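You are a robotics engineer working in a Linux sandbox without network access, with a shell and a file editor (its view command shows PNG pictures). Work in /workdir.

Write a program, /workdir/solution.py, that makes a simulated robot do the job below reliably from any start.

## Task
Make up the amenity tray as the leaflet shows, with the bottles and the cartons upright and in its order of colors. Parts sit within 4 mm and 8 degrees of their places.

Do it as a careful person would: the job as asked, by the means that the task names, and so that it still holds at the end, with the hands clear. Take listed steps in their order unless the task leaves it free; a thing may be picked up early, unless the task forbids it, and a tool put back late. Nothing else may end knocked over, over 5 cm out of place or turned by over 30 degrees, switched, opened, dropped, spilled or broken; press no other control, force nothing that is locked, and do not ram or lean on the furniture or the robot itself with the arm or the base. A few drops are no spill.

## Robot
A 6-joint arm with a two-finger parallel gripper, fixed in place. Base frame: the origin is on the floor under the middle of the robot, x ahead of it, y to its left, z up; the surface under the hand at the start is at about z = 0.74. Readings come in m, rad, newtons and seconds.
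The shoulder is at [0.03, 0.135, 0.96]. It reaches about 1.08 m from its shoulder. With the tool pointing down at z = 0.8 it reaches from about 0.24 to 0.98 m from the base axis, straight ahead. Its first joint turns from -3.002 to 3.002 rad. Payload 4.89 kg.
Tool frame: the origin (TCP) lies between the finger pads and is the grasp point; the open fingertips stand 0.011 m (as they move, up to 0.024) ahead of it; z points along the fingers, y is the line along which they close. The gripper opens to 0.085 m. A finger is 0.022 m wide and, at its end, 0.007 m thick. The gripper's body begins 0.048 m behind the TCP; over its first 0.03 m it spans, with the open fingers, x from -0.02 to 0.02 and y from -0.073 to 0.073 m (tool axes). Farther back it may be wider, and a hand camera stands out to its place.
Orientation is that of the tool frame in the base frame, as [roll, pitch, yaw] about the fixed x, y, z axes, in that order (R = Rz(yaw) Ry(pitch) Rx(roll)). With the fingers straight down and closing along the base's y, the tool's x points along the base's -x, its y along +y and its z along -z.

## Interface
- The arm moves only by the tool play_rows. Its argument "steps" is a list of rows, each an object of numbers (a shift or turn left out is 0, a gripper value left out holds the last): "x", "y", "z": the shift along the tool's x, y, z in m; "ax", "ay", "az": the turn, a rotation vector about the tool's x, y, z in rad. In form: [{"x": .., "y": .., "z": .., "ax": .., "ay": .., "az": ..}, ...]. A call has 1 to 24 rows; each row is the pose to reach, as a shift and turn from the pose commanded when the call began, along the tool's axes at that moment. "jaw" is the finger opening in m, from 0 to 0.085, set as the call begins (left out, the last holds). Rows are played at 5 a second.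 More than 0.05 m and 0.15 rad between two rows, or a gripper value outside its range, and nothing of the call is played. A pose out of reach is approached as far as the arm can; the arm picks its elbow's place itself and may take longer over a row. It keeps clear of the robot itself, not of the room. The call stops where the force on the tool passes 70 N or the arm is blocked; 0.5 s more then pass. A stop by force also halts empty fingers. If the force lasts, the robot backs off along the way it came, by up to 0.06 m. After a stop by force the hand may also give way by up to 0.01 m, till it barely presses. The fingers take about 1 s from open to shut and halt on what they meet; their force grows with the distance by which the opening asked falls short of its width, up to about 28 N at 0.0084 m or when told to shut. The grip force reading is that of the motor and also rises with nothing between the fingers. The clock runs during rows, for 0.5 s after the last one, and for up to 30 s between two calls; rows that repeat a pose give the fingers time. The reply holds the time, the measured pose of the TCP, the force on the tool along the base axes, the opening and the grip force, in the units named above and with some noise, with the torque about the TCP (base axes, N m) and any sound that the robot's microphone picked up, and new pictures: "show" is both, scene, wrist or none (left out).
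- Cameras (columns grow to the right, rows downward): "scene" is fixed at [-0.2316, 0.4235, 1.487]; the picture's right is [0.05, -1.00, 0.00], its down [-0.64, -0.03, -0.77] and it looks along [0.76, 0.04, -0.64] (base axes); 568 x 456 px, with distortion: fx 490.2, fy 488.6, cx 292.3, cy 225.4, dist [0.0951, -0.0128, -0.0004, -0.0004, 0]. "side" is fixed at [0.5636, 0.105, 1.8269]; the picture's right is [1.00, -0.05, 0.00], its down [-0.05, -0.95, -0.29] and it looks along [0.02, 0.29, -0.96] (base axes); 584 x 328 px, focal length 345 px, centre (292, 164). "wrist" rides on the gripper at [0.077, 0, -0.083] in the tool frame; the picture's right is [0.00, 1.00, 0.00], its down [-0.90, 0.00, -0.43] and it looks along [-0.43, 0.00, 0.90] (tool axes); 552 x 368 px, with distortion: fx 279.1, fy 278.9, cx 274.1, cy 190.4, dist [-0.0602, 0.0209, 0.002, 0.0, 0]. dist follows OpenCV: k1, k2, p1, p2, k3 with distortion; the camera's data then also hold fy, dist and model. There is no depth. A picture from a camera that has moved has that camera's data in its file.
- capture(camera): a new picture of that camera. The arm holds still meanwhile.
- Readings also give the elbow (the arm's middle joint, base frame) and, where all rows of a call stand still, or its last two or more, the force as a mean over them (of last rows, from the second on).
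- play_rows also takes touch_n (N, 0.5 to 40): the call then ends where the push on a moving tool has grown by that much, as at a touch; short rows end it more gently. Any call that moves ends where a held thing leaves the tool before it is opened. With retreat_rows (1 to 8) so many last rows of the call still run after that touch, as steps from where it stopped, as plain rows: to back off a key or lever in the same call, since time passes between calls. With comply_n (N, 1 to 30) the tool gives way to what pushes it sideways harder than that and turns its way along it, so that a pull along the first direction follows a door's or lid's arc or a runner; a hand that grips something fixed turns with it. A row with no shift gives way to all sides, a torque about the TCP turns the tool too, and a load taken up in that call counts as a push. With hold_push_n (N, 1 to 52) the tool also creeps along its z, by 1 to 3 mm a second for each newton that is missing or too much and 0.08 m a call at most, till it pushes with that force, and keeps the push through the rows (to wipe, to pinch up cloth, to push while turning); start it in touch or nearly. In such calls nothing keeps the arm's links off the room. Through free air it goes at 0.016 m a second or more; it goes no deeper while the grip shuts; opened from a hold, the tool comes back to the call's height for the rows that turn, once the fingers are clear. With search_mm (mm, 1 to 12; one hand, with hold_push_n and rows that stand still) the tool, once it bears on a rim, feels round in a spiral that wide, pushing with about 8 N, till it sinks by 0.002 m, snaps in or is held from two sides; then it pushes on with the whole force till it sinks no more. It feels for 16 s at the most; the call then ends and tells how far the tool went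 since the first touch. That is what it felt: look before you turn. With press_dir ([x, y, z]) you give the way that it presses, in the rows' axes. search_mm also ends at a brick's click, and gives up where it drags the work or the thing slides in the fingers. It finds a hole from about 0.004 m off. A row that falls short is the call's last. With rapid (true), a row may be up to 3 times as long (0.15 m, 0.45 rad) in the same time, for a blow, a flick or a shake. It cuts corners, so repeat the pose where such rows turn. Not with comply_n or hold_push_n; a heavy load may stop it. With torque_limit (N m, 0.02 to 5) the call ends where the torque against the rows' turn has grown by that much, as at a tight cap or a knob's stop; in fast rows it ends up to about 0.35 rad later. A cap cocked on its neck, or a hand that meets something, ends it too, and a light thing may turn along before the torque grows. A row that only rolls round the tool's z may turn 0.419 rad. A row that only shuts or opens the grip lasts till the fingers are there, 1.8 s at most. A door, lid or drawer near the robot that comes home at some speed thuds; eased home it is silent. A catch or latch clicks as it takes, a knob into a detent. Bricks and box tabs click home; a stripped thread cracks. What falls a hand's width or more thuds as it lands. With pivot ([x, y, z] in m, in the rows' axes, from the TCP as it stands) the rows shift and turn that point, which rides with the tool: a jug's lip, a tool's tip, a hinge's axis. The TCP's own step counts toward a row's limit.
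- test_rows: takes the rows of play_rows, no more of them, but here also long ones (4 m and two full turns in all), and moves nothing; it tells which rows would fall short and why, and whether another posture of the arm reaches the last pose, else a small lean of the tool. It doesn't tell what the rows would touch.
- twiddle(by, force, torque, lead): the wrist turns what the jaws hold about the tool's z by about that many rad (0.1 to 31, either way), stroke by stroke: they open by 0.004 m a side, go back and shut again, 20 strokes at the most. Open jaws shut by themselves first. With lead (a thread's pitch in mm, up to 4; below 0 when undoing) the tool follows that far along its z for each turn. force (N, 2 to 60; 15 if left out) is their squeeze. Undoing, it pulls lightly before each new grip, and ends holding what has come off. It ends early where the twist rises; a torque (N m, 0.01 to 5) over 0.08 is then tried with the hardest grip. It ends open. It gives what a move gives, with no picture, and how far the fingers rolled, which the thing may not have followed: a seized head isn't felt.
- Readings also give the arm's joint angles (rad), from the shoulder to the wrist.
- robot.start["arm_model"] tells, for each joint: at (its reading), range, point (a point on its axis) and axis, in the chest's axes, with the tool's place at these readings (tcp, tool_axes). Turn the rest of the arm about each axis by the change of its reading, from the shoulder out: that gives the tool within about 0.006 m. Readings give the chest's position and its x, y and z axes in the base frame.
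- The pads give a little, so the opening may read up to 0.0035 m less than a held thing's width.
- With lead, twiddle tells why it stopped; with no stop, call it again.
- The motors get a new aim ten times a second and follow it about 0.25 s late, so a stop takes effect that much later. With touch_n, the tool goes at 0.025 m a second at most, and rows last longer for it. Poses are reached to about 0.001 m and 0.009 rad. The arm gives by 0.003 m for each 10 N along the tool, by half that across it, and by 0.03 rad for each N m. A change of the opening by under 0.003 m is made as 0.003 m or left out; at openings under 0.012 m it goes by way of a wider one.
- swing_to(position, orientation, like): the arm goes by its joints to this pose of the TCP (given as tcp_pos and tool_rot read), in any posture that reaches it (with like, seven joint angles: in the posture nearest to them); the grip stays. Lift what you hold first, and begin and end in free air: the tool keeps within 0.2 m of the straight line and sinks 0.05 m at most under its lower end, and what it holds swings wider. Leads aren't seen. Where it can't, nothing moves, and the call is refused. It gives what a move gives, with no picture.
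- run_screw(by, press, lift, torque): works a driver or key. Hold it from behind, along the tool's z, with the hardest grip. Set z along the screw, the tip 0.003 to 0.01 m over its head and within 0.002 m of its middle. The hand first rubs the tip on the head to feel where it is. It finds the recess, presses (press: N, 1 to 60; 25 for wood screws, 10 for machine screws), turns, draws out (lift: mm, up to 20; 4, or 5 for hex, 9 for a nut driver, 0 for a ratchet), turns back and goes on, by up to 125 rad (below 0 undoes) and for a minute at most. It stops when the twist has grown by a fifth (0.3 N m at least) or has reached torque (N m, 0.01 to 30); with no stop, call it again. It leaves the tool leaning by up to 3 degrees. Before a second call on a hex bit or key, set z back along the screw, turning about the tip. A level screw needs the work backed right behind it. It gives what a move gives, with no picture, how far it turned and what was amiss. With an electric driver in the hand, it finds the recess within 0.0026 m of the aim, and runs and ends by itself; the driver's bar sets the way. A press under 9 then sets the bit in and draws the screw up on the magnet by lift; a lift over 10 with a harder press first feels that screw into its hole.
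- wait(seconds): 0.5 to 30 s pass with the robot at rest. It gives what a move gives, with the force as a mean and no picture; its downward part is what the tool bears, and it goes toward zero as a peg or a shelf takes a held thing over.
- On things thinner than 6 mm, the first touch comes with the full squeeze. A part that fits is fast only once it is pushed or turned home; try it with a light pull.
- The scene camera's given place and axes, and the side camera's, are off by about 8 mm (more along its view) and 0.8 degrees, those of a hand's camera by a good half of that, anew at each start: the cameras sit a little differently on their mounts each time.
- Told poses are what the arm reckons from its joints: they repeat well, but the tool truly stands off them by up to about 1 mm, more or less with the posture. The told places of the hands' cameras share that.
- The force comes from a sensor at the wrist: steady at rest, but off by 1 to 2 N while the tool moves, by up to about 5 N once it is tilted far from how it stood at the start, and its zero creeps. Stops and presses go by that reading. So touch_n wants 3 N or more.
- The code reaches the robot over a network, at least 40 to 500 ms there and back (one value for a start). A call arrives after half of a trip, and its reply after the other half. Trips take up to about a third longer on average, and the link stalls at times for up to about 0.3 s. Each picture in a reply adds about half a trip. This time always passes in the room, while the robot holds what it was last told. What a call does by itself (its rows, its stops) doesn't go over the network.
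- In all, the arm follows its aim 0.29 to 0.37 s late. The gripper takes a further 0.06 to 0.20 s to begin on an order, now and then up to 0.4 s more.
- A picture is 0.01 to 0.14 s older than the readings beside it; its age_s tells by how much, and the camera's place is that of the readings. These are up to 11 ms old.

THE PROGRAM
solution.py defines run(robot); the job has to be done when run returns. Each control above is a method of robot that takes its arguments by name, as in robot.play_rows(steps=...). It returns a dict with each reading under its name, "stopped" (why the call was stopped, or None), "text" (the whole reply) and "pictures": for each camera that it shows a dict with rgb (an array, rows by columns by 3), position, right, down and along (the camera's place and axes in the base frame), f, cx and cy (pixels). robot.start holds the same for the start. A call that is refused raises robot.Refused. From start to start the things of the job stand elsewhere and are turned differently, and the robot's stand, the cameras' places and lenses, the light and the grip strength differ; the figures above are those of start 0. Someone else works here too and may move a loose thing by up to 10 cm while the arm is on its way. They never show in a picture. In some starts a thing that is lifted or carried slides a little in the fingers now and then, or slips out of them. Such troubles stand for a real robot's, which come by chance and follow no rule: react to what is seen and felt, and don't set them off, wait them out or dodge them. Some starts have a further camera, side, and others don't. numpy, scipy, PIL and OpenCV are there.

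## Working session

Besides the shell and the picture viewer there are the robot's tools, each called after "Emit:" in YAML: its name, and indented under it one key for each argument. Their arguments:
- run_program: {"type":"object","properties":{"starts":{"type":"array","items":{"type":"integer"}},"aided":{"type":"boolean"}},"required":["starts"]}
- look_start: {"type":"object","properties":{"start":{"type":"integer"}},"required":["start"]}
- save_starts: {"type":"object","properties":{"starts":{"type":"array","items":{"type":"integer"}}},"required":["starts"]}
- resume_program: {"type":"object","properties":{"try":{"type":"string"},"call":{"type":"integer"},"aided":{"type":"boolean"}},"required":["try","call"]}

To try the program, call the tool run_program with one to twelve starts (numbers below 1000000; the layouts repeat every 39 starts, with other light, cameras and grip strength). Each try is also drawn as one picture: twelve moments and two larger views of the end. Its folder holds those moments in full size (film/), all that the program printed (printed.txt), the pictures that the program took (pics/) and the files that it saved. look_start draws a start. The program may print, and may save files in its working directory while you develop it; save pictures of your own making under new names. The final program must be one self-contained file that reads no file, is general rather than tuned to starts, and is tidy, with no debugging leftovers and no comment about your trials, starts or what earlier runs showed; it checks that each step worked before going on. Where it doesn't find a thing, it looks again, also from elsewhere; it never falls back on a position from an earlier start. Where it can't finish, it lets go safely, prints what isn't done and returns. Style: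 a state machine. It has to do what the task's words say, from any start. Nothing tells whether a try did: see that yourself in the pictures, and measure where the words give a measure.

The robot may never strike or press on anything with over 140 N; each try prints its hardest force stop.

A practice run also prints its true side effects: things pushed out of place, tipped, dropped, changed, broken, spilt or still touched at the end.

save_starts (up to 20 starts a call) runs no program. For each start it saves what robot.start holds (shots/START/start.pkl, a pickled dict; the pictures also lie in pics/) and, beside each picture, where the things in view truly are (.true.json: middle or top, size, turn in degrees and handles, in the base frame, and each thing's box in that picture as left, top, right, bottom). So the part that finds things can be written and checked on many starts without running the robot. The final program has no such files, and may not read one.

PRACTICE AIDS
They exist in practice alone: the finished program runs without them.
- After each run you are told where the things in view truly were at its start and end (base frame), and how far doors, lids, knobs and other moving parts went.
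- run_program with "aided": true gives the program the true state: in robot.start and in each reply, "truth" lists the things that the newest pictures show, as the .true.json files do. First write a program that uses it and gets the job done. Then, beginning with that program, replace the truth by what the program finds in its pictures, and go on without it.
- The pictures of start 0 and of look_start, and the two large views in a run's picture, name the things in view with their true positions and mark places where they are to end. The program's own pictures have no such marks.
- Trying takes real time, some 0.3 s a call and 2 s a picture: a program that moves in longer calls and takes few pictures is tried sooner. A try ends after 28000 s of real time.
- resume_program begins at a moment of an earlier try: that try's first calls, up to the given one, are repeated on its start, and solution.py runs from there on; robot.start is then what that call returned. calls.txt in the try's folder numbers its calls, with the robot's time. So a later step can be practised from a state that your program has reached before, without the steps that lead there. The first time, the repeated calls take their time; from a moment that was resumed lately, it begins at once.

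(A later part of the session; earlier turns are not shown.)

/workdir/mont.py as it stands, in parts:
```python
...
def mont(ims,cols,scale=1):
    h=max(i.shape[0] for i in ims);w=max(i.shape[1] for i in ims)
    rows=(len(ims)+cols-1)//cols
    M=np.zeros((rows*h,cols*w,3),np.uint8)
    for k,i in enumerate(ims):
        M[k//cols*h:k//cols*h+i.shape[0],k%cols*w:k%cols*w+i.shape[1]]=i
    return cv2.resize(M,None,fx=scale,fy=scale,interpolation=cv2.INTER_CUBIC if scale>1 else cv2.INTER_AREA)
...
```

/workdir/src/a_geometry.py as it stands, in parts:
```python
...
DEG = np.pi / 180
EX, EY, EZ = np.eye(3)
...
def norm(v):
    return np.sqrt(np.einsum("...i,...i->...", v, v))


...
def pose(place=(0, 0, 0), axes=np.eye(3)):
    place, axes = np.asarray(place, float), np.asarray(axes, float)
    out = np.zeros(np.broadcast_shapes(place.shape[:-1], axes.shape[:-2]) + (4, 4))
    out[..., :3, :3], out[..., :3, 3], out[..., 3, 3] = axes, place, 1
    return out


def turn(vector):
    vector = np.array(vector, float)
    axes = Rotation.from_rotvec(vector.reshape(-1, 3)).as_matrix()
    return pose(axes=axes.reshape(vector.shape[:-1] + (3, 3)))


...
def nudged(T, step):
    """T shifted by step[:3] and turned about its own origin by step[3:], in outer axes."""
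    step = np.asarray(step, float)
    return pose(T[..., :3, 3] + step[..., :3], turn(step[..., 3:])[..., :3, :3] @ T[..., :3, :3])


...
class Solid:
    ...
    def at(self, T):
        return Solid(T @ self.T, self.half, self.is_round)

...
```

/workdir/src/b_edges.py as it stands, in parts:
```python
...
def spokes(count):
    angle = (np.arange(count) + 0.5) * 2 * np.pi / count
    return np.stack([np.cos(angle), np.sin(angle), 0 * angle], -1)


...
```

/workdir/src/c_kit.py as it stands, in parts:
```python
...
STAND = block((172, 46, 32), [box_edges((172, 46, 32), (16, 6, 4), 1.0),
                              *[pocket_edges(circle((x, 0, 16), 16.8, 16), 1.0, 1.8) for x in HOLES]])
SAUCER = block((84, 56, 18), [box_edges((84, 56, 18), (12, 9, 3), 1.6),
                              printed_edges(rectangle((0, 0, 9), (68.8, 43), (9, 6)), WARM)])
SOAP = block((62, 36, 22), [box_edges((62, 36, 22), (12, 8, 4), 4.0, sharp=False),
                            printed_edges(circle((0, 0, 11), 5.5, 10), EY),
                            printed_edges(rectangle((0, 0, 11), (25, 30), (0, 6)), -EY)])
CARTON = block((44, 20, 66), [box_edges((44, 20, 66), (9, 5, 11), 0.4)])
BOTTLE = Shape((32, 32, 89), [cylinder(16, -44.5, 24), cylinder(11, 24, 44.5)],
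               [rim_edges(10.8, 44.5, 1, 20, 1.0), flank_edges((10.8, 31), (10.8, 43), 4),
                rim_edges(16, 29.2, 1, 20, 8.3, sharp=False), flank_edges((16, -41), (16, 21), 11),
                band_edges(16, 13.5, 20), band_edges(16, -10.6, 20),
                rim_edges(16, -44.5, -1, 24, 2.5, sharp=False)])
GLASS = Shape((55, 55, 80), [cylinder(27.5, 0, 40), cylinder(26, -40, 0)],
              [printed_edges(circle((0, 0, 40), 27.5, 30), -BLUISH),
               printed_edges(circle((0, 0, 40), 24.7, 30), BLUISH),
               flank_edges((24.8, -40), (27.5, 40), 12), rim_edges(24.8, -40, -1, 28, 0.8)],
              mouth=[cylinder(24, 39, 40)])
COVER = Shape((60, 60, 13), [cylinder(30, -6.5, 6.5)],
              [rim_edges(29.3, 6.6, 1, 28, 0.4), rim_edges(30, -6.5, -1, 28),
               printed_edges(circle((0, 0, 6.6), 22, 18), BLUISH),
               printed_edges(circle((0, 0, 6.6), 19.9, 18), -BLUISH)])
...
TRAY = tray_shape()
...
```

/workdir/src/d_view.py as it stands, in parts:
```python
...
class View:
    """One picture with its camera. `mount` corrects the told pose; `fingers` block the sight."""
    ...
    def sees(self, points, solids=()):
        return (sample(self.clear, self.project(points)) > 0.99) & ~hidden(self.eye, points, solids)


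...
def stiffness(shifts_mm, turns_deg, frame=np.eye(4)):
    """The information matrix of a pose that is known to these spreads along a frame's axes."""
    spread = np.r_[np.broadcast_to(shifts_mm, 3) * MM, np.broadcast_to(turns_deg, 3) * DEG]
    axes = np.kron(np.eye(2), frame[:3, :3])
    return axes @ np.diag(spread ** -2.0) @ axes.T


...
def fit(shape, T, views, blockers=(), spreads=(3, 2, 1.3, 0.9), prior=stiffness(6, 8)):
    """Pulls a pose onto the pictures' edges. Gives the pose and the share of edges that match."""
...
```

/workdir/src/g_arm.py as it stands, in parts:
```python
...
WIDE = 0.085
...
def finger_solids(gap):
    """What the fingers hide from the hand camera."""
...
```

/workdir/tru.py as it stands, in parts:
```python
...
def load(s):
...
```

```bash
cd /workdir && cat src/d_view.py src/e_tray.py
```

```text
# --------------------------------------------------------------------------------------
# Pictures, and fitting edge models to them
# --------------------------------------------------------------------------------------

def sample(image, pixels, method=cv2.INTER_LINEAR):
    """Interpolated values of an image of up to four channels."""
    flat = np.zeros((-(-pixels[..., 0].size // 256) * 256 or 256, 2), np.float32)
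    flat[:pixels[..., 0].size] = pixels.reshape(-1, 2)
    values = cv2.remap(image, flat.reshape(-1, 256, 2), None, method)
    values = values.reshape((-1,) + image.shape[2:])[:pixels[..., 0].size]
    return values.reshape(pixels.shape[:-1] + image.shape[2:])


class View:
    """One picture with its camera. `mount` corrects the told pose; `fingers` block the sight."""

    def __init__(self, picture, mount=np.eye(4), fingers=()):
        axes = np.column_stack([picture["right"], picture["down"], picture["along"]])
        self.told = pose(picture["position"], Rotation.from_matrix(axes).as_matrix())
        self.focal = np.array([picture["f"], picture.get("fy", picture["f"])])
        self.centre = np.array([picture["cx"], picture["cy"]])
        self.lens = picture.get("dist", np.zeros(5))
        self.image = np.ascontiguousarray(picture["rgb"], np.float32)
        self.grain = float(np.median(norm(np.diff(self.image, axis=1))))
        self.fingers = fingers
        self.remount(mount)

    def remount(self, mount):
        self.T = self.told @ mount
        self.eye = self.T[:3, 3]
        self.clear = np.zeros(self.image.shape[:2], np.float32)
        self.clear[3:-3, 3:-3] = 1
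        self.clear *= 1 - self.shade(self.fingers)

    def project(self, points):
        """Pixels of the points; those far outside the field of view land outside the picture."""
        q = (points - self.eye) @ self.T[:3, :3]
        depth = np.maximum(q[..., 2], 0.002)
        x, y = np.clip(q[..., 0] / depth, -20, 20), np.clip(q[..., 1] / depth, -20, 20)
        r = np.minimum(x * x + y * y, 2.0)
        k1, k2, p1, p2, k3 = self.lens
        gain = 1 + r * (k1 + r * (k2 + r * k3)) + 2 * (p1 * y + p2 * x)
        return np.stack([x * gain + p2 * r, y * gain + p1 * r], -1) * self.focal + self.centre

    def shade(self, solids):
        """The pixels that these solids cover."""
        mask = np.zeros(self.image.shape[:2], np.float32)
        for solid in solids:
            points = solid.surface(max(0.008, solid.radius / 6))
            points = points[(points - self.eye) @ self.T[:3, 2] > 0.015]
            if len(points) > 2:
                cv2.fillConvexPoly(mask, cv2.convexHull(np.int32(self.project(points).round())), 1)
        return mask

    def sees(self, points, solids=()):
        return (sample(self.clear, self.project(points)) > 0.99) & ~hidden(self.eye, points, solids)


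class Trace:
    """The visible edge samples of a shape in a view, with the picture's edges around each."""

    def __init__(self, shape, T, view, blockers, reach):
        points, across, shows, contour = outline(shape.edges, apply(inverse(T), view.eye))
        points, across = apply(T, points), rotate(T, across)
        lifted = points + unit(view.eye - points) * 0.003
        shows &= view.sees(lifted, blockers)
        shows &= (~hidden(view.eye, lifted, [s.at(T) for s in shape.solids], -0.0012)
                  | hidden(view.eye, lifted, [s.at(T) for s in shape.mouth]))
        self.index, self.view, self.points = np.flatnonzero(shows), view, points[shows]
        self.contour = contour[shows]
        self.pixels = view.project(self.points)
        along = unit(view.project(self.points + rotate(T, shape.edges[shows, 3:6]) * 1e-4) - self.pixels)
        normal = along[:, ::-1] * [1, -1]
        outward = view.project(self.points + across[shows] * 1e-4) - self.pixels
        self.normal = normal * np.where(dot(normal, outward) < 0, -1, 1)[:, None]
        self.gain = np.stack([dot(view.project(self.points + axis * 1e-4) - self.pixels, self.normal)
                              for axis in np.eye(3)], -1) / 1e-4
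        steps = np.arange(-np.ceil(reach) - 1.5, np.ceil(reach) + 1.6, 0.5)
        line = self.pixels[:, None] + steps[:, None] * self.normal[:, None]
        lanes = [sample(view.image, line + side * along[:, None], cv2.INTER_CUBIC) for side in (-1.5, 0, 1.5)]
        profile = sum(lanes) / 3
        crosswise, lengthwise = profile[:, 2:] - profile[:, :-2], (lanes[2] - lanes[0])[:, 3:-3] / 3
        rise = shape.edges[shows, None, 12:15]
        strength = np.where(norm(rise) > 0, dot(crosswise, rise), norm(crosswise))
        left, here, right = strength[:, :-4], strength[:, 2:-2], strength[:, 4:]
        peak = (here >= strength[:, 1:-3]) & (here > strength[:, 3:-1]) & (2 * here > left + right)
        peak &= (here > 2.2 * norm(lengthwise)) & (sample(view.clear, line[:, 3:-3]) > 0.99)
        fine = 0.5 * (right - left) / np.maximum(2 * here - left - right, 1e-6)
        self.offsets = steps[3:-3] + np.clip(fine, -0.5, 0.5)
        contrast = here / (1.2 * view.grain + 0.012 * norm(profile[:, 3:-3]) + 0.5)
        self.merit = np.where(peak, contrast ** 3 / (1 + np.abs(contrast) ** 3), 0)
        self.bold = np.abs(contrast) ** 0.3

    def match(self, spread, moved=0.0):
        """For each sample the offset of its likeliest edge, and that edge's weight."""
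        offsets = self.offsets - np.reshape(moved, (-1, 1))
        weights = self.merit * np.exp(-0.5 * (offsets / spread) ** 2)
        best = np.arange(len(offsets)), (weights * self.bold).argmax(1)
        return offsets[best], weights[best]

    def jacobian(self, origin):
        return np.hstack([self.gain, np.cross(self.points - origin, self.gain)])


def stiffness(shifts_mm, turns_deg, frame=np.eye(4)):
    """The information matrix of a pose that is known to these spreads along a frame's axes."""
    spread = np.r_[np.broadcast_to(shifts_mm, 3) * MM, np.broadcast_to(turns_deg, 3) * DEG]
    axes = np.kron(np.eye(2), frame[:3, :3])
    return axes @ np.diag(spread ** -2.0) @ axes.T


def settle(traces, rows, spread, prior, strayed):
    """The robust least-squares step that puts the traces on their edges, and the edges' weights."""
    J, step = np.vstack(rows), np.zeros(len(prior))
    for _ in range(5):
        matches = [trace.match(spread, row @ step) for trace, row in zip(traces, rows)]
        offsets, weights = np.hstack(matches)
        weighted = J.T * weights / spread ** 2
        step += np.linalg.solve(weighted @ J + prior, weighted @ offsets - prior @ (strayed + step))
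    return step, [weights for _, weights in matches]


def fit(shape, T, views, blockers=(), spreads=(3, 2, 1.3, 0.9), prior=stiffness(6, 8)):
    """Pulls a pose onto the pictures' edges. Gives the pose and the share of edges that match."""
    anchor, share = T, 0.0
    for spread in spreads:
        traces = [Trace(shape, T, view, blockers, 2.5 * spread + 1) for view in views]
        if sum(len(trace.points) for trace in traces) < 8:
            return anchor, 0.0
        rows = [trace.jacobian(T[:3, 3]) for trace in traces]
        step, weights = settle(traces, rows, spread, prior, difference(T, anchor))
        T, share = nudged(T, step), float(np.concatenate(weights).mean())
    return T, share


# --------------------------------------------------------------------------------------
# Finding the tray, and calibrating the hand camera on it
# --------------------------------------------------------------------------------------

def grid(T, xs, ys):
    x, y = np.meshgrid(xs, ys)
    return apply(T, np.stack([x, y, 0 * x], -1))


def peaks(score, size, count):
    """Indices of the highest local maxima."""
    found = np.argwhere(score == ndimage.maximum_filter(score, size))
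    return found[np.argsort(-score[tuple(found.T)], kind="stable")[:count]]


def tray_drawing(cell):
    """The empty tray on its board from above, in typical colors."""
    points = grid(np.eye(4), np.arange(-32, 33) * cell, np.arange(-24, 25) * cell)
    slab, dark = (-9, 9), (62, 48, 45)
    layers = [(BOARD.at(pose(EZ * MM)), (75, 95, 105)), (box((-165, 165), (-95, 95), slab), dark),
              (box((-159, 159), (-89, 89), slab), (165, 152, 118))]
    for places, pocket in (([STAND_POCKET], box((-87, 87), (-24, 24), slab)),
                           (GLASS_POCKETS, cylinder(26, *slab)),
                           (CARTON_POCKETS, box((-23, 23), (-11, 11), slab))):
        layers += [(pocket.at(pose(np.array([x, y, 0]) * MM)), dark) for x, y in places]
    drawing = np.full(points.shape, (140, 105, 65), np.float32)
    for solid, color in layers:
        drawing[solid.distance(points) < 0] = color
    return drawing


def find_tray(view):
    """The tray's likeliest pose in one picture, and the share of its edges that match there."""
    def features(rgb):
        red, green, blue = cv2.split(np.log(np.float32(rgb) + 12))
        both = np.dstack([green, 1.5 * (red - blue)])
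        return cv2.GaussianBlur(both, (0, 0), 1) - 0.8 * cv2.GaussianBlur(both, (0, 0), 5)

    cell, middle = 0.008, 160
    ticks = np.arange(-middle, middle + 1) * cell
    pixels = view.project(grid(pose(EZ * (BOARD_HEIGHT + LINER * MM)), ticks, ticks))
    inside = sample(view.clear, pixels) > 0.5
    if not inside.any():
        return np.eye(4), 0.0
    colors = sample(view.image, pixels)
    ground = features(np.where(inside[..., None], colors, np.median(colors[inside], 0)))
    drawing = features(tray_drawing(cell))
    frames = pose(EZ * BOARD_HEIGHT) @ turn(np.arange(0, 360, 4)[:, None] * DEG * EZ)
    score = np.array([cv2.matchTemplate(sample(ground, grid(frame, ticks, ticks)[..., :2] / cell + middle),
                                        drawing, cv2.TM_CCOEFF) for frame in frames])
    level = stiffness((15, 15, 10), (0.1, 0.1, 4))
    guesses = [frames[k] @ pose((ticks[i + drawing.shape[1] // 2], ticks[j + drawing.shape[0] // 2], 0))
               for k, j, i in peaks(score, 5, 6)]
    return max((fit(TRAY, guess, [view], (), (4, 3, 2, 1.3, 0.9), level) for guess in guesses),
               key=lambda found: found[1])


def calibrate(views, tray, mount):
    """Fits the tray and the camera's mount to all views. Also gives the worst view's match."""
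    prior = np.zeros((12, 12))
    prior[:6, :6], prior[6:, 6:] = stiffness((1e3, 1e3, 0.5), (0.03, 0.03, 1e3)), stiffness(3, 0.25)
    for spread in (9, 7, 5, 3.5, 2.5, 1.8, 1.3, 1.0, 0.8, 0.8):
        for view in views:
            view.remount(mount)
        traces = [Trace(TRAY, tray, view, (), 2.5 * spread + 1) for view in views]
        rows = [np.hstack([trace.jacobian(tray[:3, 3]),
                           -trace.jacobian(view.eye) @ np.kron(np.eye(2), view.T[:3, :3])])
                for trace, view in zip(traces, views)]
        strayed = np.r_[0, 0, tray[2, 3] - BOARD_HEIGHT, swing(EZ, tray[:3, 2]), difference(mount, np.eye(4))]
        step, weights = settle(traces, rows, spread, prior, strayed)
        tray, mount = nudged(tray, step[:6]), nudged(mount, step[6:])
    for view in views:
        view.remount(mount)
    return tray, mount, min(w.sum() / max(len(w), 1) for w in weights)
```

```bash
cd /workdir && cat src/g_arm.py src/h_world.py collect.py tru.py mont.py m1.py
```

```text
# --------------------------------------------------------------------------------------
# The arm and its hand
# --------------------------------------------------------------------------------------

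WIDE = 0.085
DOWN = turn(EY * np.pi)


def fingertip(gap):
    """How far the fingertips stand ahead of the TCP at this opening."""
    return np.sqrt(0.0575 ** 2 - (gap / 2 - 0.0057) ** 2) - 0.033


def finger_solids(gap):
    """What the fingers hide from the hand camera."""
    g, t, solids = gap / 2 / MM, fingertip(gap) / MM, []
    for s in (-1, 1):
        solids += [box((-12, 12), (s * (g - 0.8), s * (g + 9)), (t - 39, t + 1)),
                   box((-10, 10), (s * g, s * (g + 14)), (t - 45, t - 12)),
                   box((-21, 21), (s * g, s * (g + 33)), (t - 75, t - 38))]
    return solids


def hand_balls(gap):
    """Rows of x, y, z, radius that fill out the hand, its camera and the wrist's last link."""
    g, t, balls = gap / 2 / MM, fingertip(gap) / MM, []
    for s in (-1, 1):
        balls += [(x, s * (g + y), t - z, 0) for x in (-11, -4, 4, 11) for y in (0, 7.5) for z in (0, 8, 18, 30)]
        balls += [(x, s * (g + y), t - z, 5) for x in (-4, 4) for y, z in ((6, 14), (7.5, 24), (10, 34))]
        for x in (-13, 0, 13):
            balls += [(x, s * (g + y), t - z, 8) for y, z in ((9, 45), (17, 47), (26, 51))]
            balls += [(x, s * y, z, 11) for y, z in between((g + 26, t - 58), (58, -82), 3)]
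        balls += [(0, s * y, -76, 26) for y in (12, 38)]
        balls += [(x, s * 11, z, 22) for x, z in ((50, -110), (70, -100), (92, -90), (85, -112))]
    balls += [(0, 0, z, 50) for z in (-105, -135, -165, -200)] + [(0, 0, -245, 70)]
    return np.array(balls, float) * MM


def tool_pose(place, heading, lean=NOWHERE):
    """The tool pointing down with its camera facing `heading`, then turned by `lean`."""
    return pose(place) @ turn(lean) @ turn(np.asarray(heading)[..., None] * EZ) @ DOWN


class Kinematics:
    """The arm in its elbow-up posture, with the lengths taken from the robot's own model."""

    def __init__(self, start):
        model = start["arm_model"]
        points, axes = np.array(model["point"]), np.array(model["axis"])
        chest = np.array(start["chest position"])
        self.base = chest + [*points[0, :2], points[1, 2]]
        self.upper = norm(np.cross(points[3] - points[1], axes[1]))
        self.lower = norm(np.cross(points[4] - points[3], axes[1]))
        self.offset = (points[6] - points[0]) @ axes[1]
        self.wrist = abs((points[6] - points[4]) @ axes[5])
        self.hand = (model["tcp"] - points[5]) @ axes[6]
        self.roll_limit = model["range"][6][1] - 0.12

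    def solve(self, tools):
        """For each tool pose: the reach to spare, its unwound heading, and balls along the arm."""
        z = tools[..., :3, 2]
        wrist = tools[..., :3, 3] - self.hand * z - self.base
        distance = np.maximum(norm(wrist[..., :2]), self.offset)
        pan = np.arctan2(wrist[..., 1], wrist[..., 0]) - np.arcsin(self.offset / distance)
        side = np.stack([-np.sin(pan), np.cos(pan), 0 * pan], -1)
        link = unit(np.cross(z, side))
        roll = np.arctan2(dot(link, tools[..., :3, 1]), -dot(link, tools[..., :3, 0]))
        knuckle = wrist - self.wrist * link
        end = knuckle - self.offset * side
        span = norm(end)
        spare = np.minimum(self.upper + self.lower - 0.012 - span, norm(end[..., :2]) - 0.2)
        spare = np.where((np.abs(roll) < self.roll_limit) & (np.abs(dot(z, side)) < 0.88), spare, -1.0)
        along = (span ** 2 + self.upper ** 2 - self.lower ** 2) / (2 * span)
        rise = np.sqrt(np.maximum(self.upper ** 2 - along ** 2, 0))
        elbow = unit(end) * along[..., None] + np.cross(unit(end), side) * rise[..., None]
        balls = [knuckle, knuckle - 0.03 * link, (knuckle + end) / 2]
        balls += [end + (elbow - end) * share for share in (0, 0.2, 0.4, 0.6)]
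        return spare, pan - roll, np.stack(balls, -2) + self.base

    def way(self, stations, step=0.012, angle=0.06):
        """Closely spaced poses through the stations, with the wrist kept off its stop."""
        leans = swing(-EZ, stations[:, :3, 2])
        headings = turn_of(turn(-leans) @ stations @ inverse(DOWN))[:, 2]
        unwound = self.solve(stations)[1]
        marks = np.column_stack([stations[:, :3, 3], unwound + wrap(headings - unwound), leans])
        rows = [marks[:1]]
        for a, b in zip(marks, marks[1:]):
            count = int(max(norm((b - a)[:3]) / step, norm((b - a)[3:]) / angle)) + 1
            rows.append(np.linspace(a, b, count + 1)[1:])
        rows = np.vstack(rows)
        return tool_pose(rows[:, :3], rows[:, 3], rows[:, 4:])


class Arm:
    """Plays absolute poses on the robot and keeps its latest readings."""

    def __init__(self, robot):
        self.robot, self.kinematics = robot, Kinematics(robot.start)
        self.mount, self.camera_readings = np.eye(4), []
        self.note(robot.start)
        self.jaw = min(self.gap, WIDE)

    def note(self, reply):
        self.tool = pose(reply["tcp_pos"], Rotation.from_euler("xyz", reply["tool_rot"]).as_matrix())
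        self.gap, self.squeeze = reply["finger_gap"], reply["grip_force"]
        self.force, self.stopped = np.array(reply["wrist_force"]), reply["stopped"]

    def play(self, poses, **options):
        """One row for each pose. Tells whether all of them were played."""
        for first in range(0, len(poses), 24):
            origin = self.tool if first == 0 else poses[first - 1]
            steps = difference(inverse(origin) @ np.array(poses[first:first + 24]), np.eye(4))
            rows = [dict(zip(("x", "y", "z", "ax", "ay", "az"), map(float, step))) for step in steps]
            self.note(self.robot.play_rows(steps=rows, **options))
            if self.stopped:
                return False
        return True

    def follow(self, way, speed=0.22, **options):
        """Moves along closely spaced poses at up to `speed` m/s, easing in and out."""
        steps = difference(way[1:], way[:-1])
        cost = np.r_[0, np.cumsum(np.maximum(norm(steps[:, :3]), norm(steps[:, 3:]) / 3) + 1e-9)]
        count = int(cost[-1] * 5 / speed) + 1
        pace = np.convolve(np.ones(count), np.ones(3 if speed > 0.03 else 1))
        at = np.interp(np.cumsum(pace) / pace.sum() * cost[-1], cost, np.arange(len(way)))
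        index = np.minimum(at.astype(int), len(steps) - 1)
        return self.play(nudged(way[index], steps[index] * (at - index)[:, None]), **options)

    def move(self, goal, speed=0.1, **options):
        return self.follow(self.kinematics.way(np.array([self.tool, goal])), speed, **options)

    def set_jaw(self, opening):
        self.jaw = float(np.clip(opening, 0, WIDE))
        self.play([self.tool] * 2, jaw=self.jaw)

    def picture(self):
        """A view from the hand camera, with the arm at rest."""
        self.note(self.robot.wait(seconds=0.5))
        picture = self.robot.capture(camera="wrist")["pictures"]["wrist"]
        view = View(picture, self.mount, [solid.at(self.tool) for solid in finger_solids(self.gap)])
        self.camera_readings.append(difference(inverse(self.tool) @ view.told, np.eye(4)))
        return view

    @property
    def camera(self):
        """The hand camera's pose in the tool frame."""
        return nudged(np.eye(4), np.mean(self.camera_readings, 0)) @ self.mount


# --------------------------------------------------------------------------------------
# What is known of the desk, and free ways over it
# --------------------------------------------------------------------------------------

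ROOMY = 0.025


def gap_to(solids, points, radii=0.0):
    """The least distance, up to ROOMY, between each set of balls and the solids."""
    flat = points.reshape(-1, 3)
    radii = np.broadcast_to(radii, points.shape[:-1]).ravel()
    gaps, lowest = np.full(len(flat), ROOMY), flat[:, 2] - radii - ROOMY
    for solid in solids:
        near = np.flatnonzero(lowest < solid.T[2, 3] + np.abs(solid.T[2, :3]) @ solid.half)
        near = near[norm(flat[near] - solid.T[:3, 3]) < solid.radius + radii[near] + ROOMY]
        gaps[near] = np.minimum(gaps[near], solid.distance(flat[near]) - radii[near])
    return gaps.reshape(points.shape[:-1]).min(-1)
CALIB=[((0,0,20),90,20,.27),((0,0,20),135,-10,.24),((10,0,20),200,40,.25),((0,10,20),90,50,.25),((0,0,20),30,0,.23),((-10,0,20),-30,30,.25)]
SURVEY=[((340,60,20),0,20,.35),((370,90,20),90,10,.35),((350,-60,20),90,20,.33),((360,20,20),170,20,.33),((-350,60,20),180,20,.35),((-370,90,20),90,10,.35),((-350,-70,20),90,20,.33),((-370,0,20),10,20,.33)]
def run(robot):
    import pickle
    arm=Arm(robot);K=arm.kinematics;arm.picture()
    tray,q=max((find_tray(View(p)) for n,p in robot.start['pictures'].items() if n!='wrist'),key=lambda f:f[1])
    def solids(): return [s.at(tray) for s in [DESK,LEAFLET,*WALLS,box((-700,700),(-400,450),(-50,105))]]
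    def room(tools):
        sp,_,b=K.solve(tools);h=hand_balls(WIDE)
        return np.minimum(sp,np.minimum(gap_to(solids(),apply(tools,h[:,:3]),h[:,3]),gap_to(solids(),b,.075)))
    def look(tg,head,pitch,dist):
        tg=apply(tray,np.array(tg)*MM);head=head*DEG+turn_of(tray)[2]
        c=np.array(list(itertools.product([0,-20,20,-45,45],[0,8,16,24,32,40],[1,1.15,.88,1.3])))
        h=head+c[:,0]*DEG;out=unit((tg-K.base)*[1,1,0])
        lean=np.cross(np.c_[np.cos(h),np.sin(h),0*h],EZ)*(pitch-18)*DEG+np.cross(out,EZ)*c[:,1:2]*DEG
        T=tool_pose(np.zeros(3),h,lean);T[:,:3,3]=tg-(T[:,:3,:3]@apply(arm.camera,unit([0,-.13,1])*dist*c[:,2:])[...,None])[...,0]
        cost=abs(c[:,0])/2+c[:,1]+abs(c[:,2]-1)*80+1e3*(room(T)<.005);G=T[cost.argmin()]
        for k in range(6):
            off=(EZ*.03-out*.04)*k
            w=K.way(np.array([arm.tool,shifted(arm.tool,off),shifted(G,off),G]))
            if room(w).min()>0: break
        else: print('NOWAY');return
        if not arm.follow(w): print('STOP',arm.stopped)
        v=arm.picture();log.append((arm.tool,arm.gap,v));return v
    log=[];views=[]
    for i,a in enumerate(CALIB):
        v=look(*a)
        if v is None: continue
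        views.append(v)
        if i==0: tray,q=find_tray(v)
        tray,arm.mount,q=calibrate(views,tray,arm.mount)
        if i==3: lf=look((128,254,35),90,52,.26)
    S=[look(*a) for a in SURVEY]
    print(round(q,2))
    def pk(v): return v and dict(rgb=np.uint8(v.image),position=v.told[:3,3],right=v.told[:3,0],down=v.told[:3,1],along=v.told[:3,2],f=v.focal[0],fy=v.focal[1],cx=v.centre[0],cy=v.centre[1],dist=v.lens,tool=[t for t,g,w in log if w is v][0])
    pickle.dump(dict(cal=[pk(v) for v in views],leaf=pk(lf),sur=[pk(v) for v in S],tray=tray,mount=arm.mount,cr=arm.camera_readings),open('survey.pkl','wb'))
import json,pickle,glob,os
import numpy as np
def load(s):
    d=pickle.load(open(f'shots/{s}/start.pkl','rb'))
    T={}
    for c in ['scene','wrist','side']:
        f=f'shots/{s}/pics/000_{c}.true.json'
        if not os.path.exists(f): continue
        th=json.load(open(f))['things']
        for t in th: T[(t['name'],tuple(t['centre']))]=t
    return d,list(T.values())
def frame(s,T):
    tr=[t for t in T if 'tray' in t['name']]
    if not tr: return None
    return np.array(tr[0]['centre'][:2]),np.radians(tr[0]['yaw'])
import cv2,numpy as np,sys
def mont(ims,cols,scale=1):
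    h=max(i.shape[0] for i in ims);w=max(i.shape[1] for i in ims)
    rows=(len(ims)+cols-1)//cols
    M=np.zeros((rows*h,cols*w,3),np.uint8)
    for k,i in enumerate(ims):
        M[k//cols*h:k//cols*h+i.shape[0],k%cols*w:k%cols*w+i.shape[1]]=i
    return cv2.resize(M,None,fx=scale,fy=scale,interpolation=cv2.INTER_CUBIC if scale>1 else cv2.INTER_AREA)
if __name__=='__main__':
    out,cols,scale=sys.argv[1],int(sys.argv[2]),float(sys.argv[3])
    ims=[]
    for f in sys.argv[4:]:
        i=cv2.imread(f); cv2.putText(i,f[-32:],(3,12),0,0.4,(0,255,255),1); ims.append(i)
    cv2.imwrite(out,mont(ims,cols,scale))
for f in ['a_geometry','b_edges','d_view']: exec(open(f'src/{f}.py').read())
import pickle
from mont import mont
from types import SimpleNamespace as NS
np.set_printoptions(precision=2,suppress=True,linewidth=180)
def tip(gap): return 11+np.sqrt(57.5**2-(37-(85.4-gap/MM)/2)**2)-44
def fing(gap):
    t=tip(gap);g=gap/2/MM
    return [b for s in (1,-1) for b in [box((-13,13),(s*(g-2),s*(g+10)),(t-40,t+2)),box((-15,15),(s*(g+3),s*(g+20)),(t-50,t-15)),box((-22,22),(s*(g-2),s*(g+35)),(t-75,t-36))]]
def mk(l,mount=np.eye(4)):
    tool=pose(l['tcp_pos'],Rotation.from_euler('xyz',l['tool_rot']).as_matrix())
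    return View(l['pictures']['wrist'],mount,[s.at(tool) for s in fing(l['finger_gap'])])
def draw(v,items,scale=2,blockers=(),crop=None):
    im=cv2.resize(np.uint8(np.clip(v.image[...,::-1]*(0.8+0.6*v.clear[...,None])+20*(1-v.clear[...,None]),0,255)),None,fx=scale,fy=scale,interpolation=cv2.INTER_CUBIC)
    for sh,T in items:
        t=Trace(sh,T,v,blockers,3); o,w=t.match(0.9)
        for p,ww in zip(t.pixels,w):
            cv2.circle(im,tuple(np.int32(((p+.5)*scale-.5)*16)),16,(0,255,0) if ww>.4 else (0,0,255),-1,cv2.LINE_AA,4)
    if crop:
        c=(v.project(items[0][1][:3,3])*scale); im=cv2.getRectSubPix(im,(crop,crop),tuple(map(float,np.round(c))))
    return im
def trayshape(p):
    z=p['z']
    L=[rectangle((p['lx'],p['ly'],z),(p['ll'],p['lw']),(24,8)),rectangle((p['sx'],p['sy'],z),(p['sl'],p['sw']),(12,8))]
    L+=[circle((p[k],p['gy'],z),p['gr'],28) for k in('g1','g2')]
    L+=[rectangle((p[k],p['cy'],z),(p['cl'],p['cw']),(7,4)) for k in('c1','c2','c3')]
    e=[pocket_edges(l,p['w'],p['d']) for l in L]
    P,o=rectangle((0,0,24),(p['L'],p['W']),(30,18)); r=p['r']
    e.append(edge_rows(P-(o+EZ)*r,np.cross(EZ,o),EZ,o,r,False))
    P,o=rectangle((0,0,z),(p['Li'],p['Wi']),(30,18))
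    e.append(edge_rows(P,np.cross(EZ,o),-o,-o,rise=-WARM))
    e.append(edge_rows(P+EZ*(24-z-r)+o*r,np.cross(EZ,o),-o,EZ,r,False))
    return NS(edges=np.vstack(e),solids=[box((-165,165),(-95,95),(0,z))])
def joint(VV,shape,p,keys,T,mount,its=8,spread=1.0,fixmount=False,prior=stiffness(1e3,1e3),blockers=(),quiet=False):
    E=np.zeros((len(VV),6));T0=T;p0=dict(p)
    for it in range(its):
        n=12+len(keys)+6*len(VV);H=np.zeros((n,n));g=np.zeros(n);sh=shape(p);rr=[];ww=[]
        for i,v in enumerate(VV):
            v.remount(mount@nudged(np.eye(4),E[i]));t=Trace(sh,T,v,blockers,4);o,w=t.match(spread*(1.8 if it<2 else 1));rr.append(np.sqrt((w*o*o).sum()/w.sum()));ww.append(w.mean())
            J=np.zeros((len(o),n));Jc=-t.jacobian(v.eye)@np.kron(np.eye(2),v.T[:3,:3]);J[:,:6]=Jc;J[:,6:12]=t.jacobian(T[:3,3]);b=12+len(keys)+6*i;J[:,b:b+6]=Jc
            for j,k in enumerate(keys):
                P=apply(T,outline(shape({**p,k:p[k]+.01}).edges,apply(inverse(T),v.eye))[0][t.index]);J[:,12+j]=np.clip(dot(P-t.points,t.gain)/.01,-5,5)
            H+=J.T*w@J;g+=J.T*w@o;S=stiffness(.3,.04);H[b:b+6,b:b+6]+=S;g[b:b+6]-=S@E[i]
        if fixmount: H[:6,:6]+=np.eye(6)*1e14
        H[6:12,6:12]+=prior;g[6:12]-=prior@difference(T,T0)
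        for j,k in enumerate(keys): H[12+j,12+j]+=.3; g[12+j]-=.3*(p[k]-p0[k])
        d=np.linalg.solve(H,g);mount=mount@nudged(np.eye(4),d[:6]);T=nudged(T,d[6:12]);E+=d[12+len(keys):].reshape(-1,6)
        for j,k in enumerate(keys):p[k]+=d[12+j]
    if not quiet: print('rms',np.array(rr),'\nw',np.array(ww));print({k:round(float(v),2) for k,v in p.items()})
    return mount,T,E
st,log=pickle.load(open('runs/004_start12/log.pkl','rb'))
TT=pose([.595,.065,.75])@turn(-EZ*90*DEG)
```

```bash
cd /workdir && cat > sv.py <<'EOF'
import glob,pickle
for f in sorted(glob.glob('src/*.py')): exec(compile(open(f).read(),f,'exec'))
from mont import mont
import tru
np.set_printoptions(precision=2,suppress=True,linewidth=180)
SV={int(f.split('start')[1].split('/')[0]):f for f in sorted(glob.glob('runs/00[567]*/survey.pkl'))}
def survey(s):
    d=pickle.load(open(SV[s],'rb'))
    mk=lambda p:View(p,d['mount'],[x.at(p['tool']) for x in finger_solids(WIDE)])
    return d['tray'],[mk(p) for p in d['cal'] if p],mk(d['leaf']),[mk(p) for p in d['sur'] if p]
EOF
python -c "
from sv import *
tray,cal,leaf,sur=survey(2)
cv2.imwrite('v/a.png',mont([np.uint8(v.image[...,::-1]) for v in [cal[0]]+sur],3))
d,T=tru.load(2)
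for t in T: print(t)
"
```

```text
{'name': 'bamboo bottle stand', 'centre': [0.363, 0.785, 0.766], 'size': [0.172, 0.046, 0.032], 'yaw': 41.0, 'tilt': 0, 'foot_top_z': [0.75, 0.782], 'box': [175, 105, 198, 156]}
{'name': 'guest shampoo bottle', 'centre': [0.493, 0.735, 0.794], 'size': [0.032, 0.032, 0.089], 'yaw': -176.0, 'tilt': 0, 'foot_top_z': [0.75, 0.839], 'box': [218, 104, 230, 122]}
{'name': 'guest conditioner bottle', 'centre': [0.404, 0.696, 0.794], 'size': [0.032, 0.032, 0.089], 'yaw': 35.0, 'tilt': 0, 'foot_top_z': [0.75, 0.839], 'box': [206, 129, 219, 146]}
{'name': 'guest body wash bottle', 'centre': [0.18, 0.726, 0.756], 'size': [0.032, 0.032, 0.089], 'yaw': 43.0, 'tilt': 90, 'foot_top_z': [0.739, 0.773], 'box': [142, 175, 172, 185]}
{'name': 'guest lotion bottle', 'centre': [0.368, 0.635, 0.794], 'size': [0.032, 0.032, 0.089], 'yaw': 131.0, 'tilt': 0, 'foot_top_z': [0.75, 0.839], 'box': [210, 150, 223, 166]}
{'name': 'soap saucer', 'centre': [0.26, 0.606, 0.759], 'size': [0.084, 0.056, 0.018], 'yaw': -45.0, 'tilt': 0, 'foot_top_z': [0.75, 0.768], 'box': [185, 179, 213, 197]}
{'name': 'wrapped soap', 'centre': [0.337, 0.528, 0.761], 'size': [0.062, 0.036, 0.022], 'yaw': -45.0, 'tilt': 0, 'foot_top_z': [0.75, 0.772], 'box': [222, 183, 242, 194]}
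{'name': 'frosted rinsing glass', 'centre': [0.806, 0.361, 0.79], 'size': [0.055, 0.055, 0.08], 'yaw': -45.0, 'tilt': 0, 'foot_top_z': [0.75, 0.83], 'box': [360, 113, 379, 137]}
{'name': 'glass cover', 'centre': [0.739, 0.293, 0.756], 'size': [0.06, 0.06, 0.013], 'yaw': -45.0, 'tilt': 0, 'foot_top_z': [0.75, 0.763], 'box': [359, 147, 377, 165]}
{'name': 'frosted rinsing glass', 'centre': [0.944, 0.4, 0.766], 'size': [0.055, 0.055, 0.08], 'yaw': -37.0, 'tilt': 88, 'foot_top_z': [0.726, 0.805], 'box': [377, 81, 395, 108]}
{'name': 'glass cover', 'centre': [0.853, 0.177, 0.756], 'size': [0.06, 0.06, 0.013], 'yaw': -179.0, 'tilt': 0, 'foot_top_z': [0.75, 0.763], 'box': [407, 148, 426, 166]}
{'name': 'dental kit carton', 'centre': [0.844, 0.078, 0.762], 'size': [0.044, 0.02, 0.066], 'yaw': -54.0, 'tilt': 90, 'foot_top_z': [0.74, 0.784], 'box': [426, 173, 451, 183]}
{'name': 'shower cap carton', 'centre': [0.52, 0.286, 0.783], 'size': [0.044, 0.02, 0.066], 'yaw': -58.0, 'tilt': 0, 'foot_top_z': [0.75, 0.816], 'box': [317, 193, 333, 207]}
{'name': 'cotton pad carton', 'centre': [0.669, 0.232, 0.783], 'size': [0.044, 0.02, 0.066], 'yaw': 115.0, 'tilt': 0, 'foot_top_z': [0.75, 0.816], 'box': [360, 173, 378, 188]}
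{'name': 'amenity tray', 'centre': [0.552, 0.431, 0.762], 'size': [0.33, 0.19, 0.024], 'yaw': -45.0, 'tilt': 0, 'foot_top_z': [0.75, 0.774], 'box': [249, 136, 351, 194]}
{'name': 'amenity board', 'centre': [0.569, 0.449, 0.745], 'size': [0.8, 0.32, 0.01], 'yaw': -45.0, 'tilt': 0, 'foot_top_z': [0.74, 0.75], 'box': [177, 114, 422, 207]}
```

View /workdir/v/a.png

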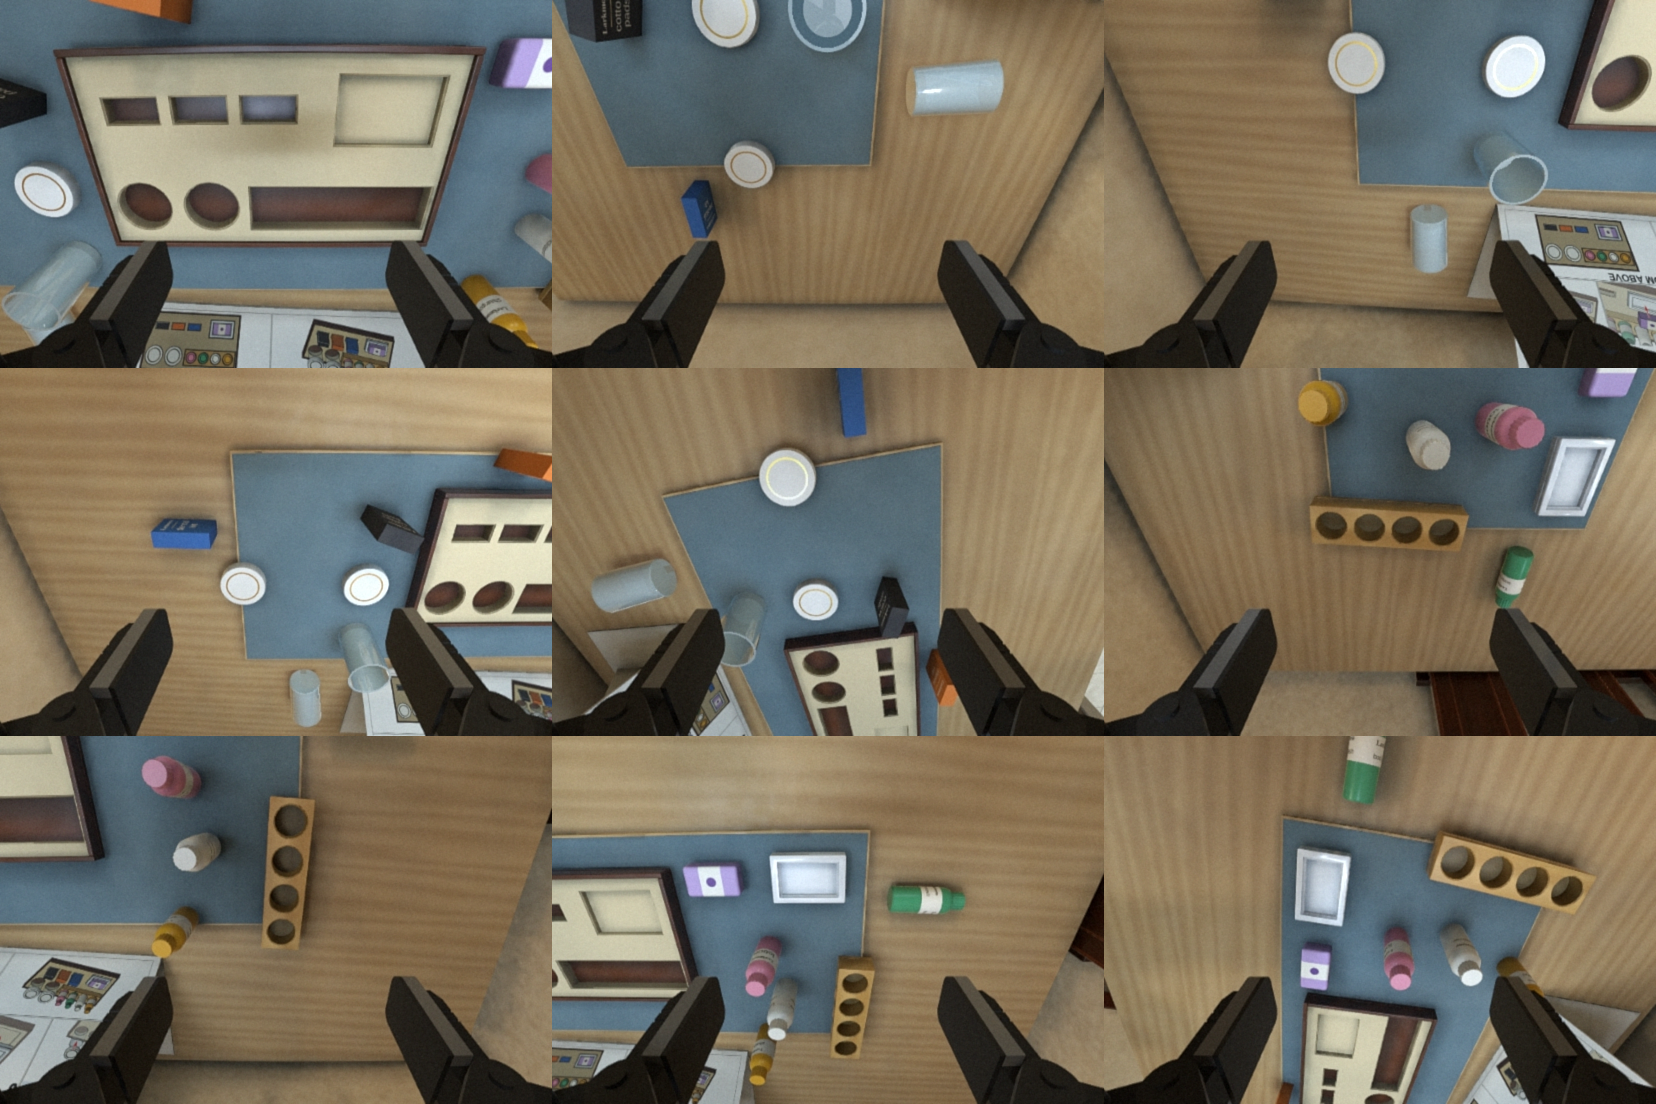

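```bash
cd /workdir && cat > lab.py <<'EOF'
from sv import *
KIND={'stand':STAND,'bottle':BOTTLE,'saucer':SAUCER,'wrapped':SOAP,'rinsing':GLASS,'cover':COVER,'carton':CARTON}
def shape_of(n):
    for k,v in KIND.items():
        if k in n: return v
if __name__=='__main__':
  out={}
  for s in sorted(SV):
    tray,cal,leaf,sur=survey(s);views=cal+sur
    d,T=tru.load(s);L=[]
    T=[t for t in T if shape_of(t['name'])]
    rough=[pose(t['centre'])@turn(EZ*t['yaw']*DEG) for t in T]
    for i,t in enumerate(T):
        sh=shape_of(t['name'])
        bl=[x.at(tray) for x in TRAY.solids]+[x.at(rough[j]) for j,u in enumerate(T) if j!=i and u['tilt']<30 for x in shape_of(u['name']).solids]
        vs=[v for v in views if v.sees(np.array([t['centre']]))[0]]
        H=[rough[i]]
        if t['tilt']>45:
            H=[pose(t['centre'])@turn(EZ*a*DEG)@turn(EY*t['tilt']*DEG)@turn(EZ*r*DEG) for a in range(0,360 if sh.is_round else 180,15) for r in ((0,) if sh.is_round else (0,90))]
        elif t['tilt']>1:
            H=[nudged(rough[i],np.r_[0,0,0,a*t['tilt']*DEG]) for a in spokes(8)]
        if len(H)>1: H=[max((fit(sh,h,vs,(),(3,1.5),stiffness(1,8)) for h in H),key=lambda f:f[1])[0]]
        P,q=fit(sh,H[0],vs,bl,prior=stiffness(1.5,3))
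        L.append((t['name'],P,q,len(vs)))
    out[s]=L
    print(s,len(L),' '.join(f"{q:.2f}/{n}" for _,_,q,n in L),'maxd %.1f'%max(norm(P[:3,3]-t['centre'])*1e3 for (_,P,_,_),t in zip(L,T)),flush=True)
  pickle.dump(out,open('labels.pkl','wb'))
EOF
time python lab.py
```

```text
0 14 0.83/6 0.83/6 0.69/4 0.79/5 0.86/4 0.84/4 0.83/6 0.67/7 0.81/7 0.81/4 0.74/5 0.85/4 0.88/3 0.90/4 maxd 1.5
1 14 0.80/5 0.85/6 0.73/5 0.78/4 0.83/5 0.85/4 0.86/6 0.67/6 0.75/6 0.85/4 0.75/4 0.87/5 0.90/3 0.92/4 maxd 1.6
2 14 0.81/4 0.81/5 0.72/5 0.81/4 0.81/5 0.84/4 0.84/5 0.64/7 0.84/7 0.73/5 0.79/4 0.87/4 0.89/5 0.89/4 maxd 1.4
3 14 0.73/6 0.70/5 0.76/4 0.74/5 0.67/6 0.76/4 0.76/6 0.57/7 0.63/6 0.75/5 0.67/5 0.77/4 0.71/5 0.78/4 maxd 2.2
4 14 0.81/4 0.80/6 0.74/5 0.73/5 0.83/6 0.83/4 0.76/5 0.62/6 0.75/7 0.77/4 0.66/4 0.81/4 0.86/4 0.82/4 maxd 2.0
5 14 0.81/6 0.85/7 0.78/4 0.74/5 0.76/4 0.78/4 0.83/5 0.65/7 0.77/8 0.81/4 0.95/4 0.87/5 0.90/4 0.91/5 maxd 1.1
6 14 0.76/6 0.84/6 0.78/4 0.78/5 0.80/6 0.88/4 0.80/6 0.75/7 0.70/5 0.81/5 0.76/4 0.90/5 0.88/3 0.92/5 maxd 2.1
7 14 0.81/7 0.80/6 0.76/5 0.79/5 0.80/6 0.84/4 0.80/7 0.68/6 0.78/7 0.81/5 0.84/5 0.94/4 0.87/4 0.87/5 maxd 1.6
10 14 0.85/5 0.85/3 0.79/5 0.82/5 0.87/6 0.88/4 0.87/4 0.75/5 0.88/7 0.70/5 0.83/4 0.96/4 0.95/3 0.95/4 maxd 1.2
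11 14 0.82/4 0.83/5 0.71/5 0.77/5 0.82/7 0.81/4 0.79/5 0.66/7 0.76/7 0.80/4 0.71/4 0.90/4 0.91/4 0.93/3 maxd 1.4
13 14 0.80/6 0.76/4 0.76/4 0.68/5 0.82/6 0.75/4 0.76/5 0.62/6 0.70/7 0.71/4 0.66/4 0.80/5 0.81/3 0.80/7 maxd 0.9
15 14 0.83/7 0.83/5 0.83/4 0.80/5 0.85/7 0.84/4 0.86/5 0.79/7 0.81/7 0.75/4 0.87/7 0.91/5 0.95/4 0.91/4 maxd 1.6
17 14 0.82/6 0.82/5 0.77/5 0.79/5 0.82/5 0.85/4 0.86/6 0.74/7 0.79/7 0.79/6 0.74/4 0.90/4 0.89/4 0.89/4 maxd 1.8
18 14 0.86/6 0.86/6 0.68/6 0.81/4 0.84/5 0.87/4 0.85/6 0.78/7 0.82/8 0.87/4 0.81/4 0.89/4 0.92/4 0.89/4 maxd 1.4
19 14 0.77/6 0.84/6 0.78/5 0.78/4 0.80/5 0.83/4 0.86/5 0.68/4 0.75/6 0.79/4 0.71/5 0.92/3 0.87/6 0.90/4 maxd 1.4
21 14 0.80/6 0.77/6 0.74/5 0.73/5 0.79/6 0.78/4 0.72/6 0.64/5 0.62/4 0.82/4 0.89/4 0.80/5 0.86/4 0.84/3 maxd 1.7
24 14 0.84/4 0.81/3 0.79/5 0.78/5 0.82/6 0.86/4 0.87/6 0.71/7 0.78/7 0.85/4 0.71/4 0.93/4 0.90/4 0.87/5 maxd 1.5
26 14 0.86/4 0.84/6 0.81/6 0.83/5 0.86/6 0.91/4 0.89/7 0.78/7 0.82/4 0.85/4 0.97/4 0.90/4 0.93/5 0.98/5 maxd 1.1
27 14 0.77/6 0.70/4 0.73/4 0.66/5 0.72/5 0.74/4 0.65/4 0.57/7 0.66/7 0.61/5 0.62/4 0.74/5 0.76/6 0.77/4 maxd 1.6
28 14 0.80/6 0.83/7 0.80/5 0.74/5 0.83/4 0.81/4 0.85/4 0.71/6 0.77/7 0.61/5 0.69/4 0.85/4 0.89/5 0.90/4 maxd 1.4
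29 14 0.77/6 0.74/6 0.80/4 0.74/5 0.76/6 0.78/4 0.74/6 0.66/7 0.73/4 0.70/6 0.91/4 0.88/4 0.73/7 0.82/5 maxd 1.8
30 14 0.68/6 0.66/6 0.69/5 0.66/5 0.70/5 0.77/5 0.70/4 0.59/7 0.64/7 0.72/4 0.62/4 0.74/5 0.76/5 0.75/4 maxd 1.6
31 14 0.74/6 0.73/4 0.75/4 0.70/5 0.72/4 0.81/4 0.76/5 0.62/6 0.64/6 0.76/4 0.74/5 0.87/4 0.80/6 0.72/3 maxd 2.1
33 14 0.83/6 0.84/6 0.77/5 0.76/5 0.78/4 0.84/4 0.84/5 0.70/7 0.75/7 0.80/4 0.75/4 0.89/5 0.87/4 0.89/5 maxd 0.7
34 14 0.82/6 0.87/5 0.83/4 0.84/5 0.86/7 0.92/4 0.88/5 0.84/4 0.80/7 0.90/4 0.97/4 0.96/5 0.91/6 0.94/5 maxd 1.6
35 14 0.82/6 0.83/5 0.77/5 0.73/5 0.81/7 0.84/4 0.83/6 0.72/7 0.77/7 0.89/4 0.86/7 0.95/4 0.87/4 0.88/4 maxd 1.7
36 14 0.75/6 0.70/4 0.67/5 0.70/4 0.80/6 0.80/3 0.75/5 0.49/5 0.83/7 0.52/4 0.80/5 0.80/4 0.82/3 0.76/4 maxd 3.5
38 14 0.83/6 0.85/6 0.80/5 0.78/5 0.84/6 0.85/4 0.83/5 0.68/6 0.80/7 0.73/4 0.71/5 0.88/5 0.87/6 0.93/4 maxd 1.3
real	0m26.085s
user	0m26.089s
sys	0m0.154s
```

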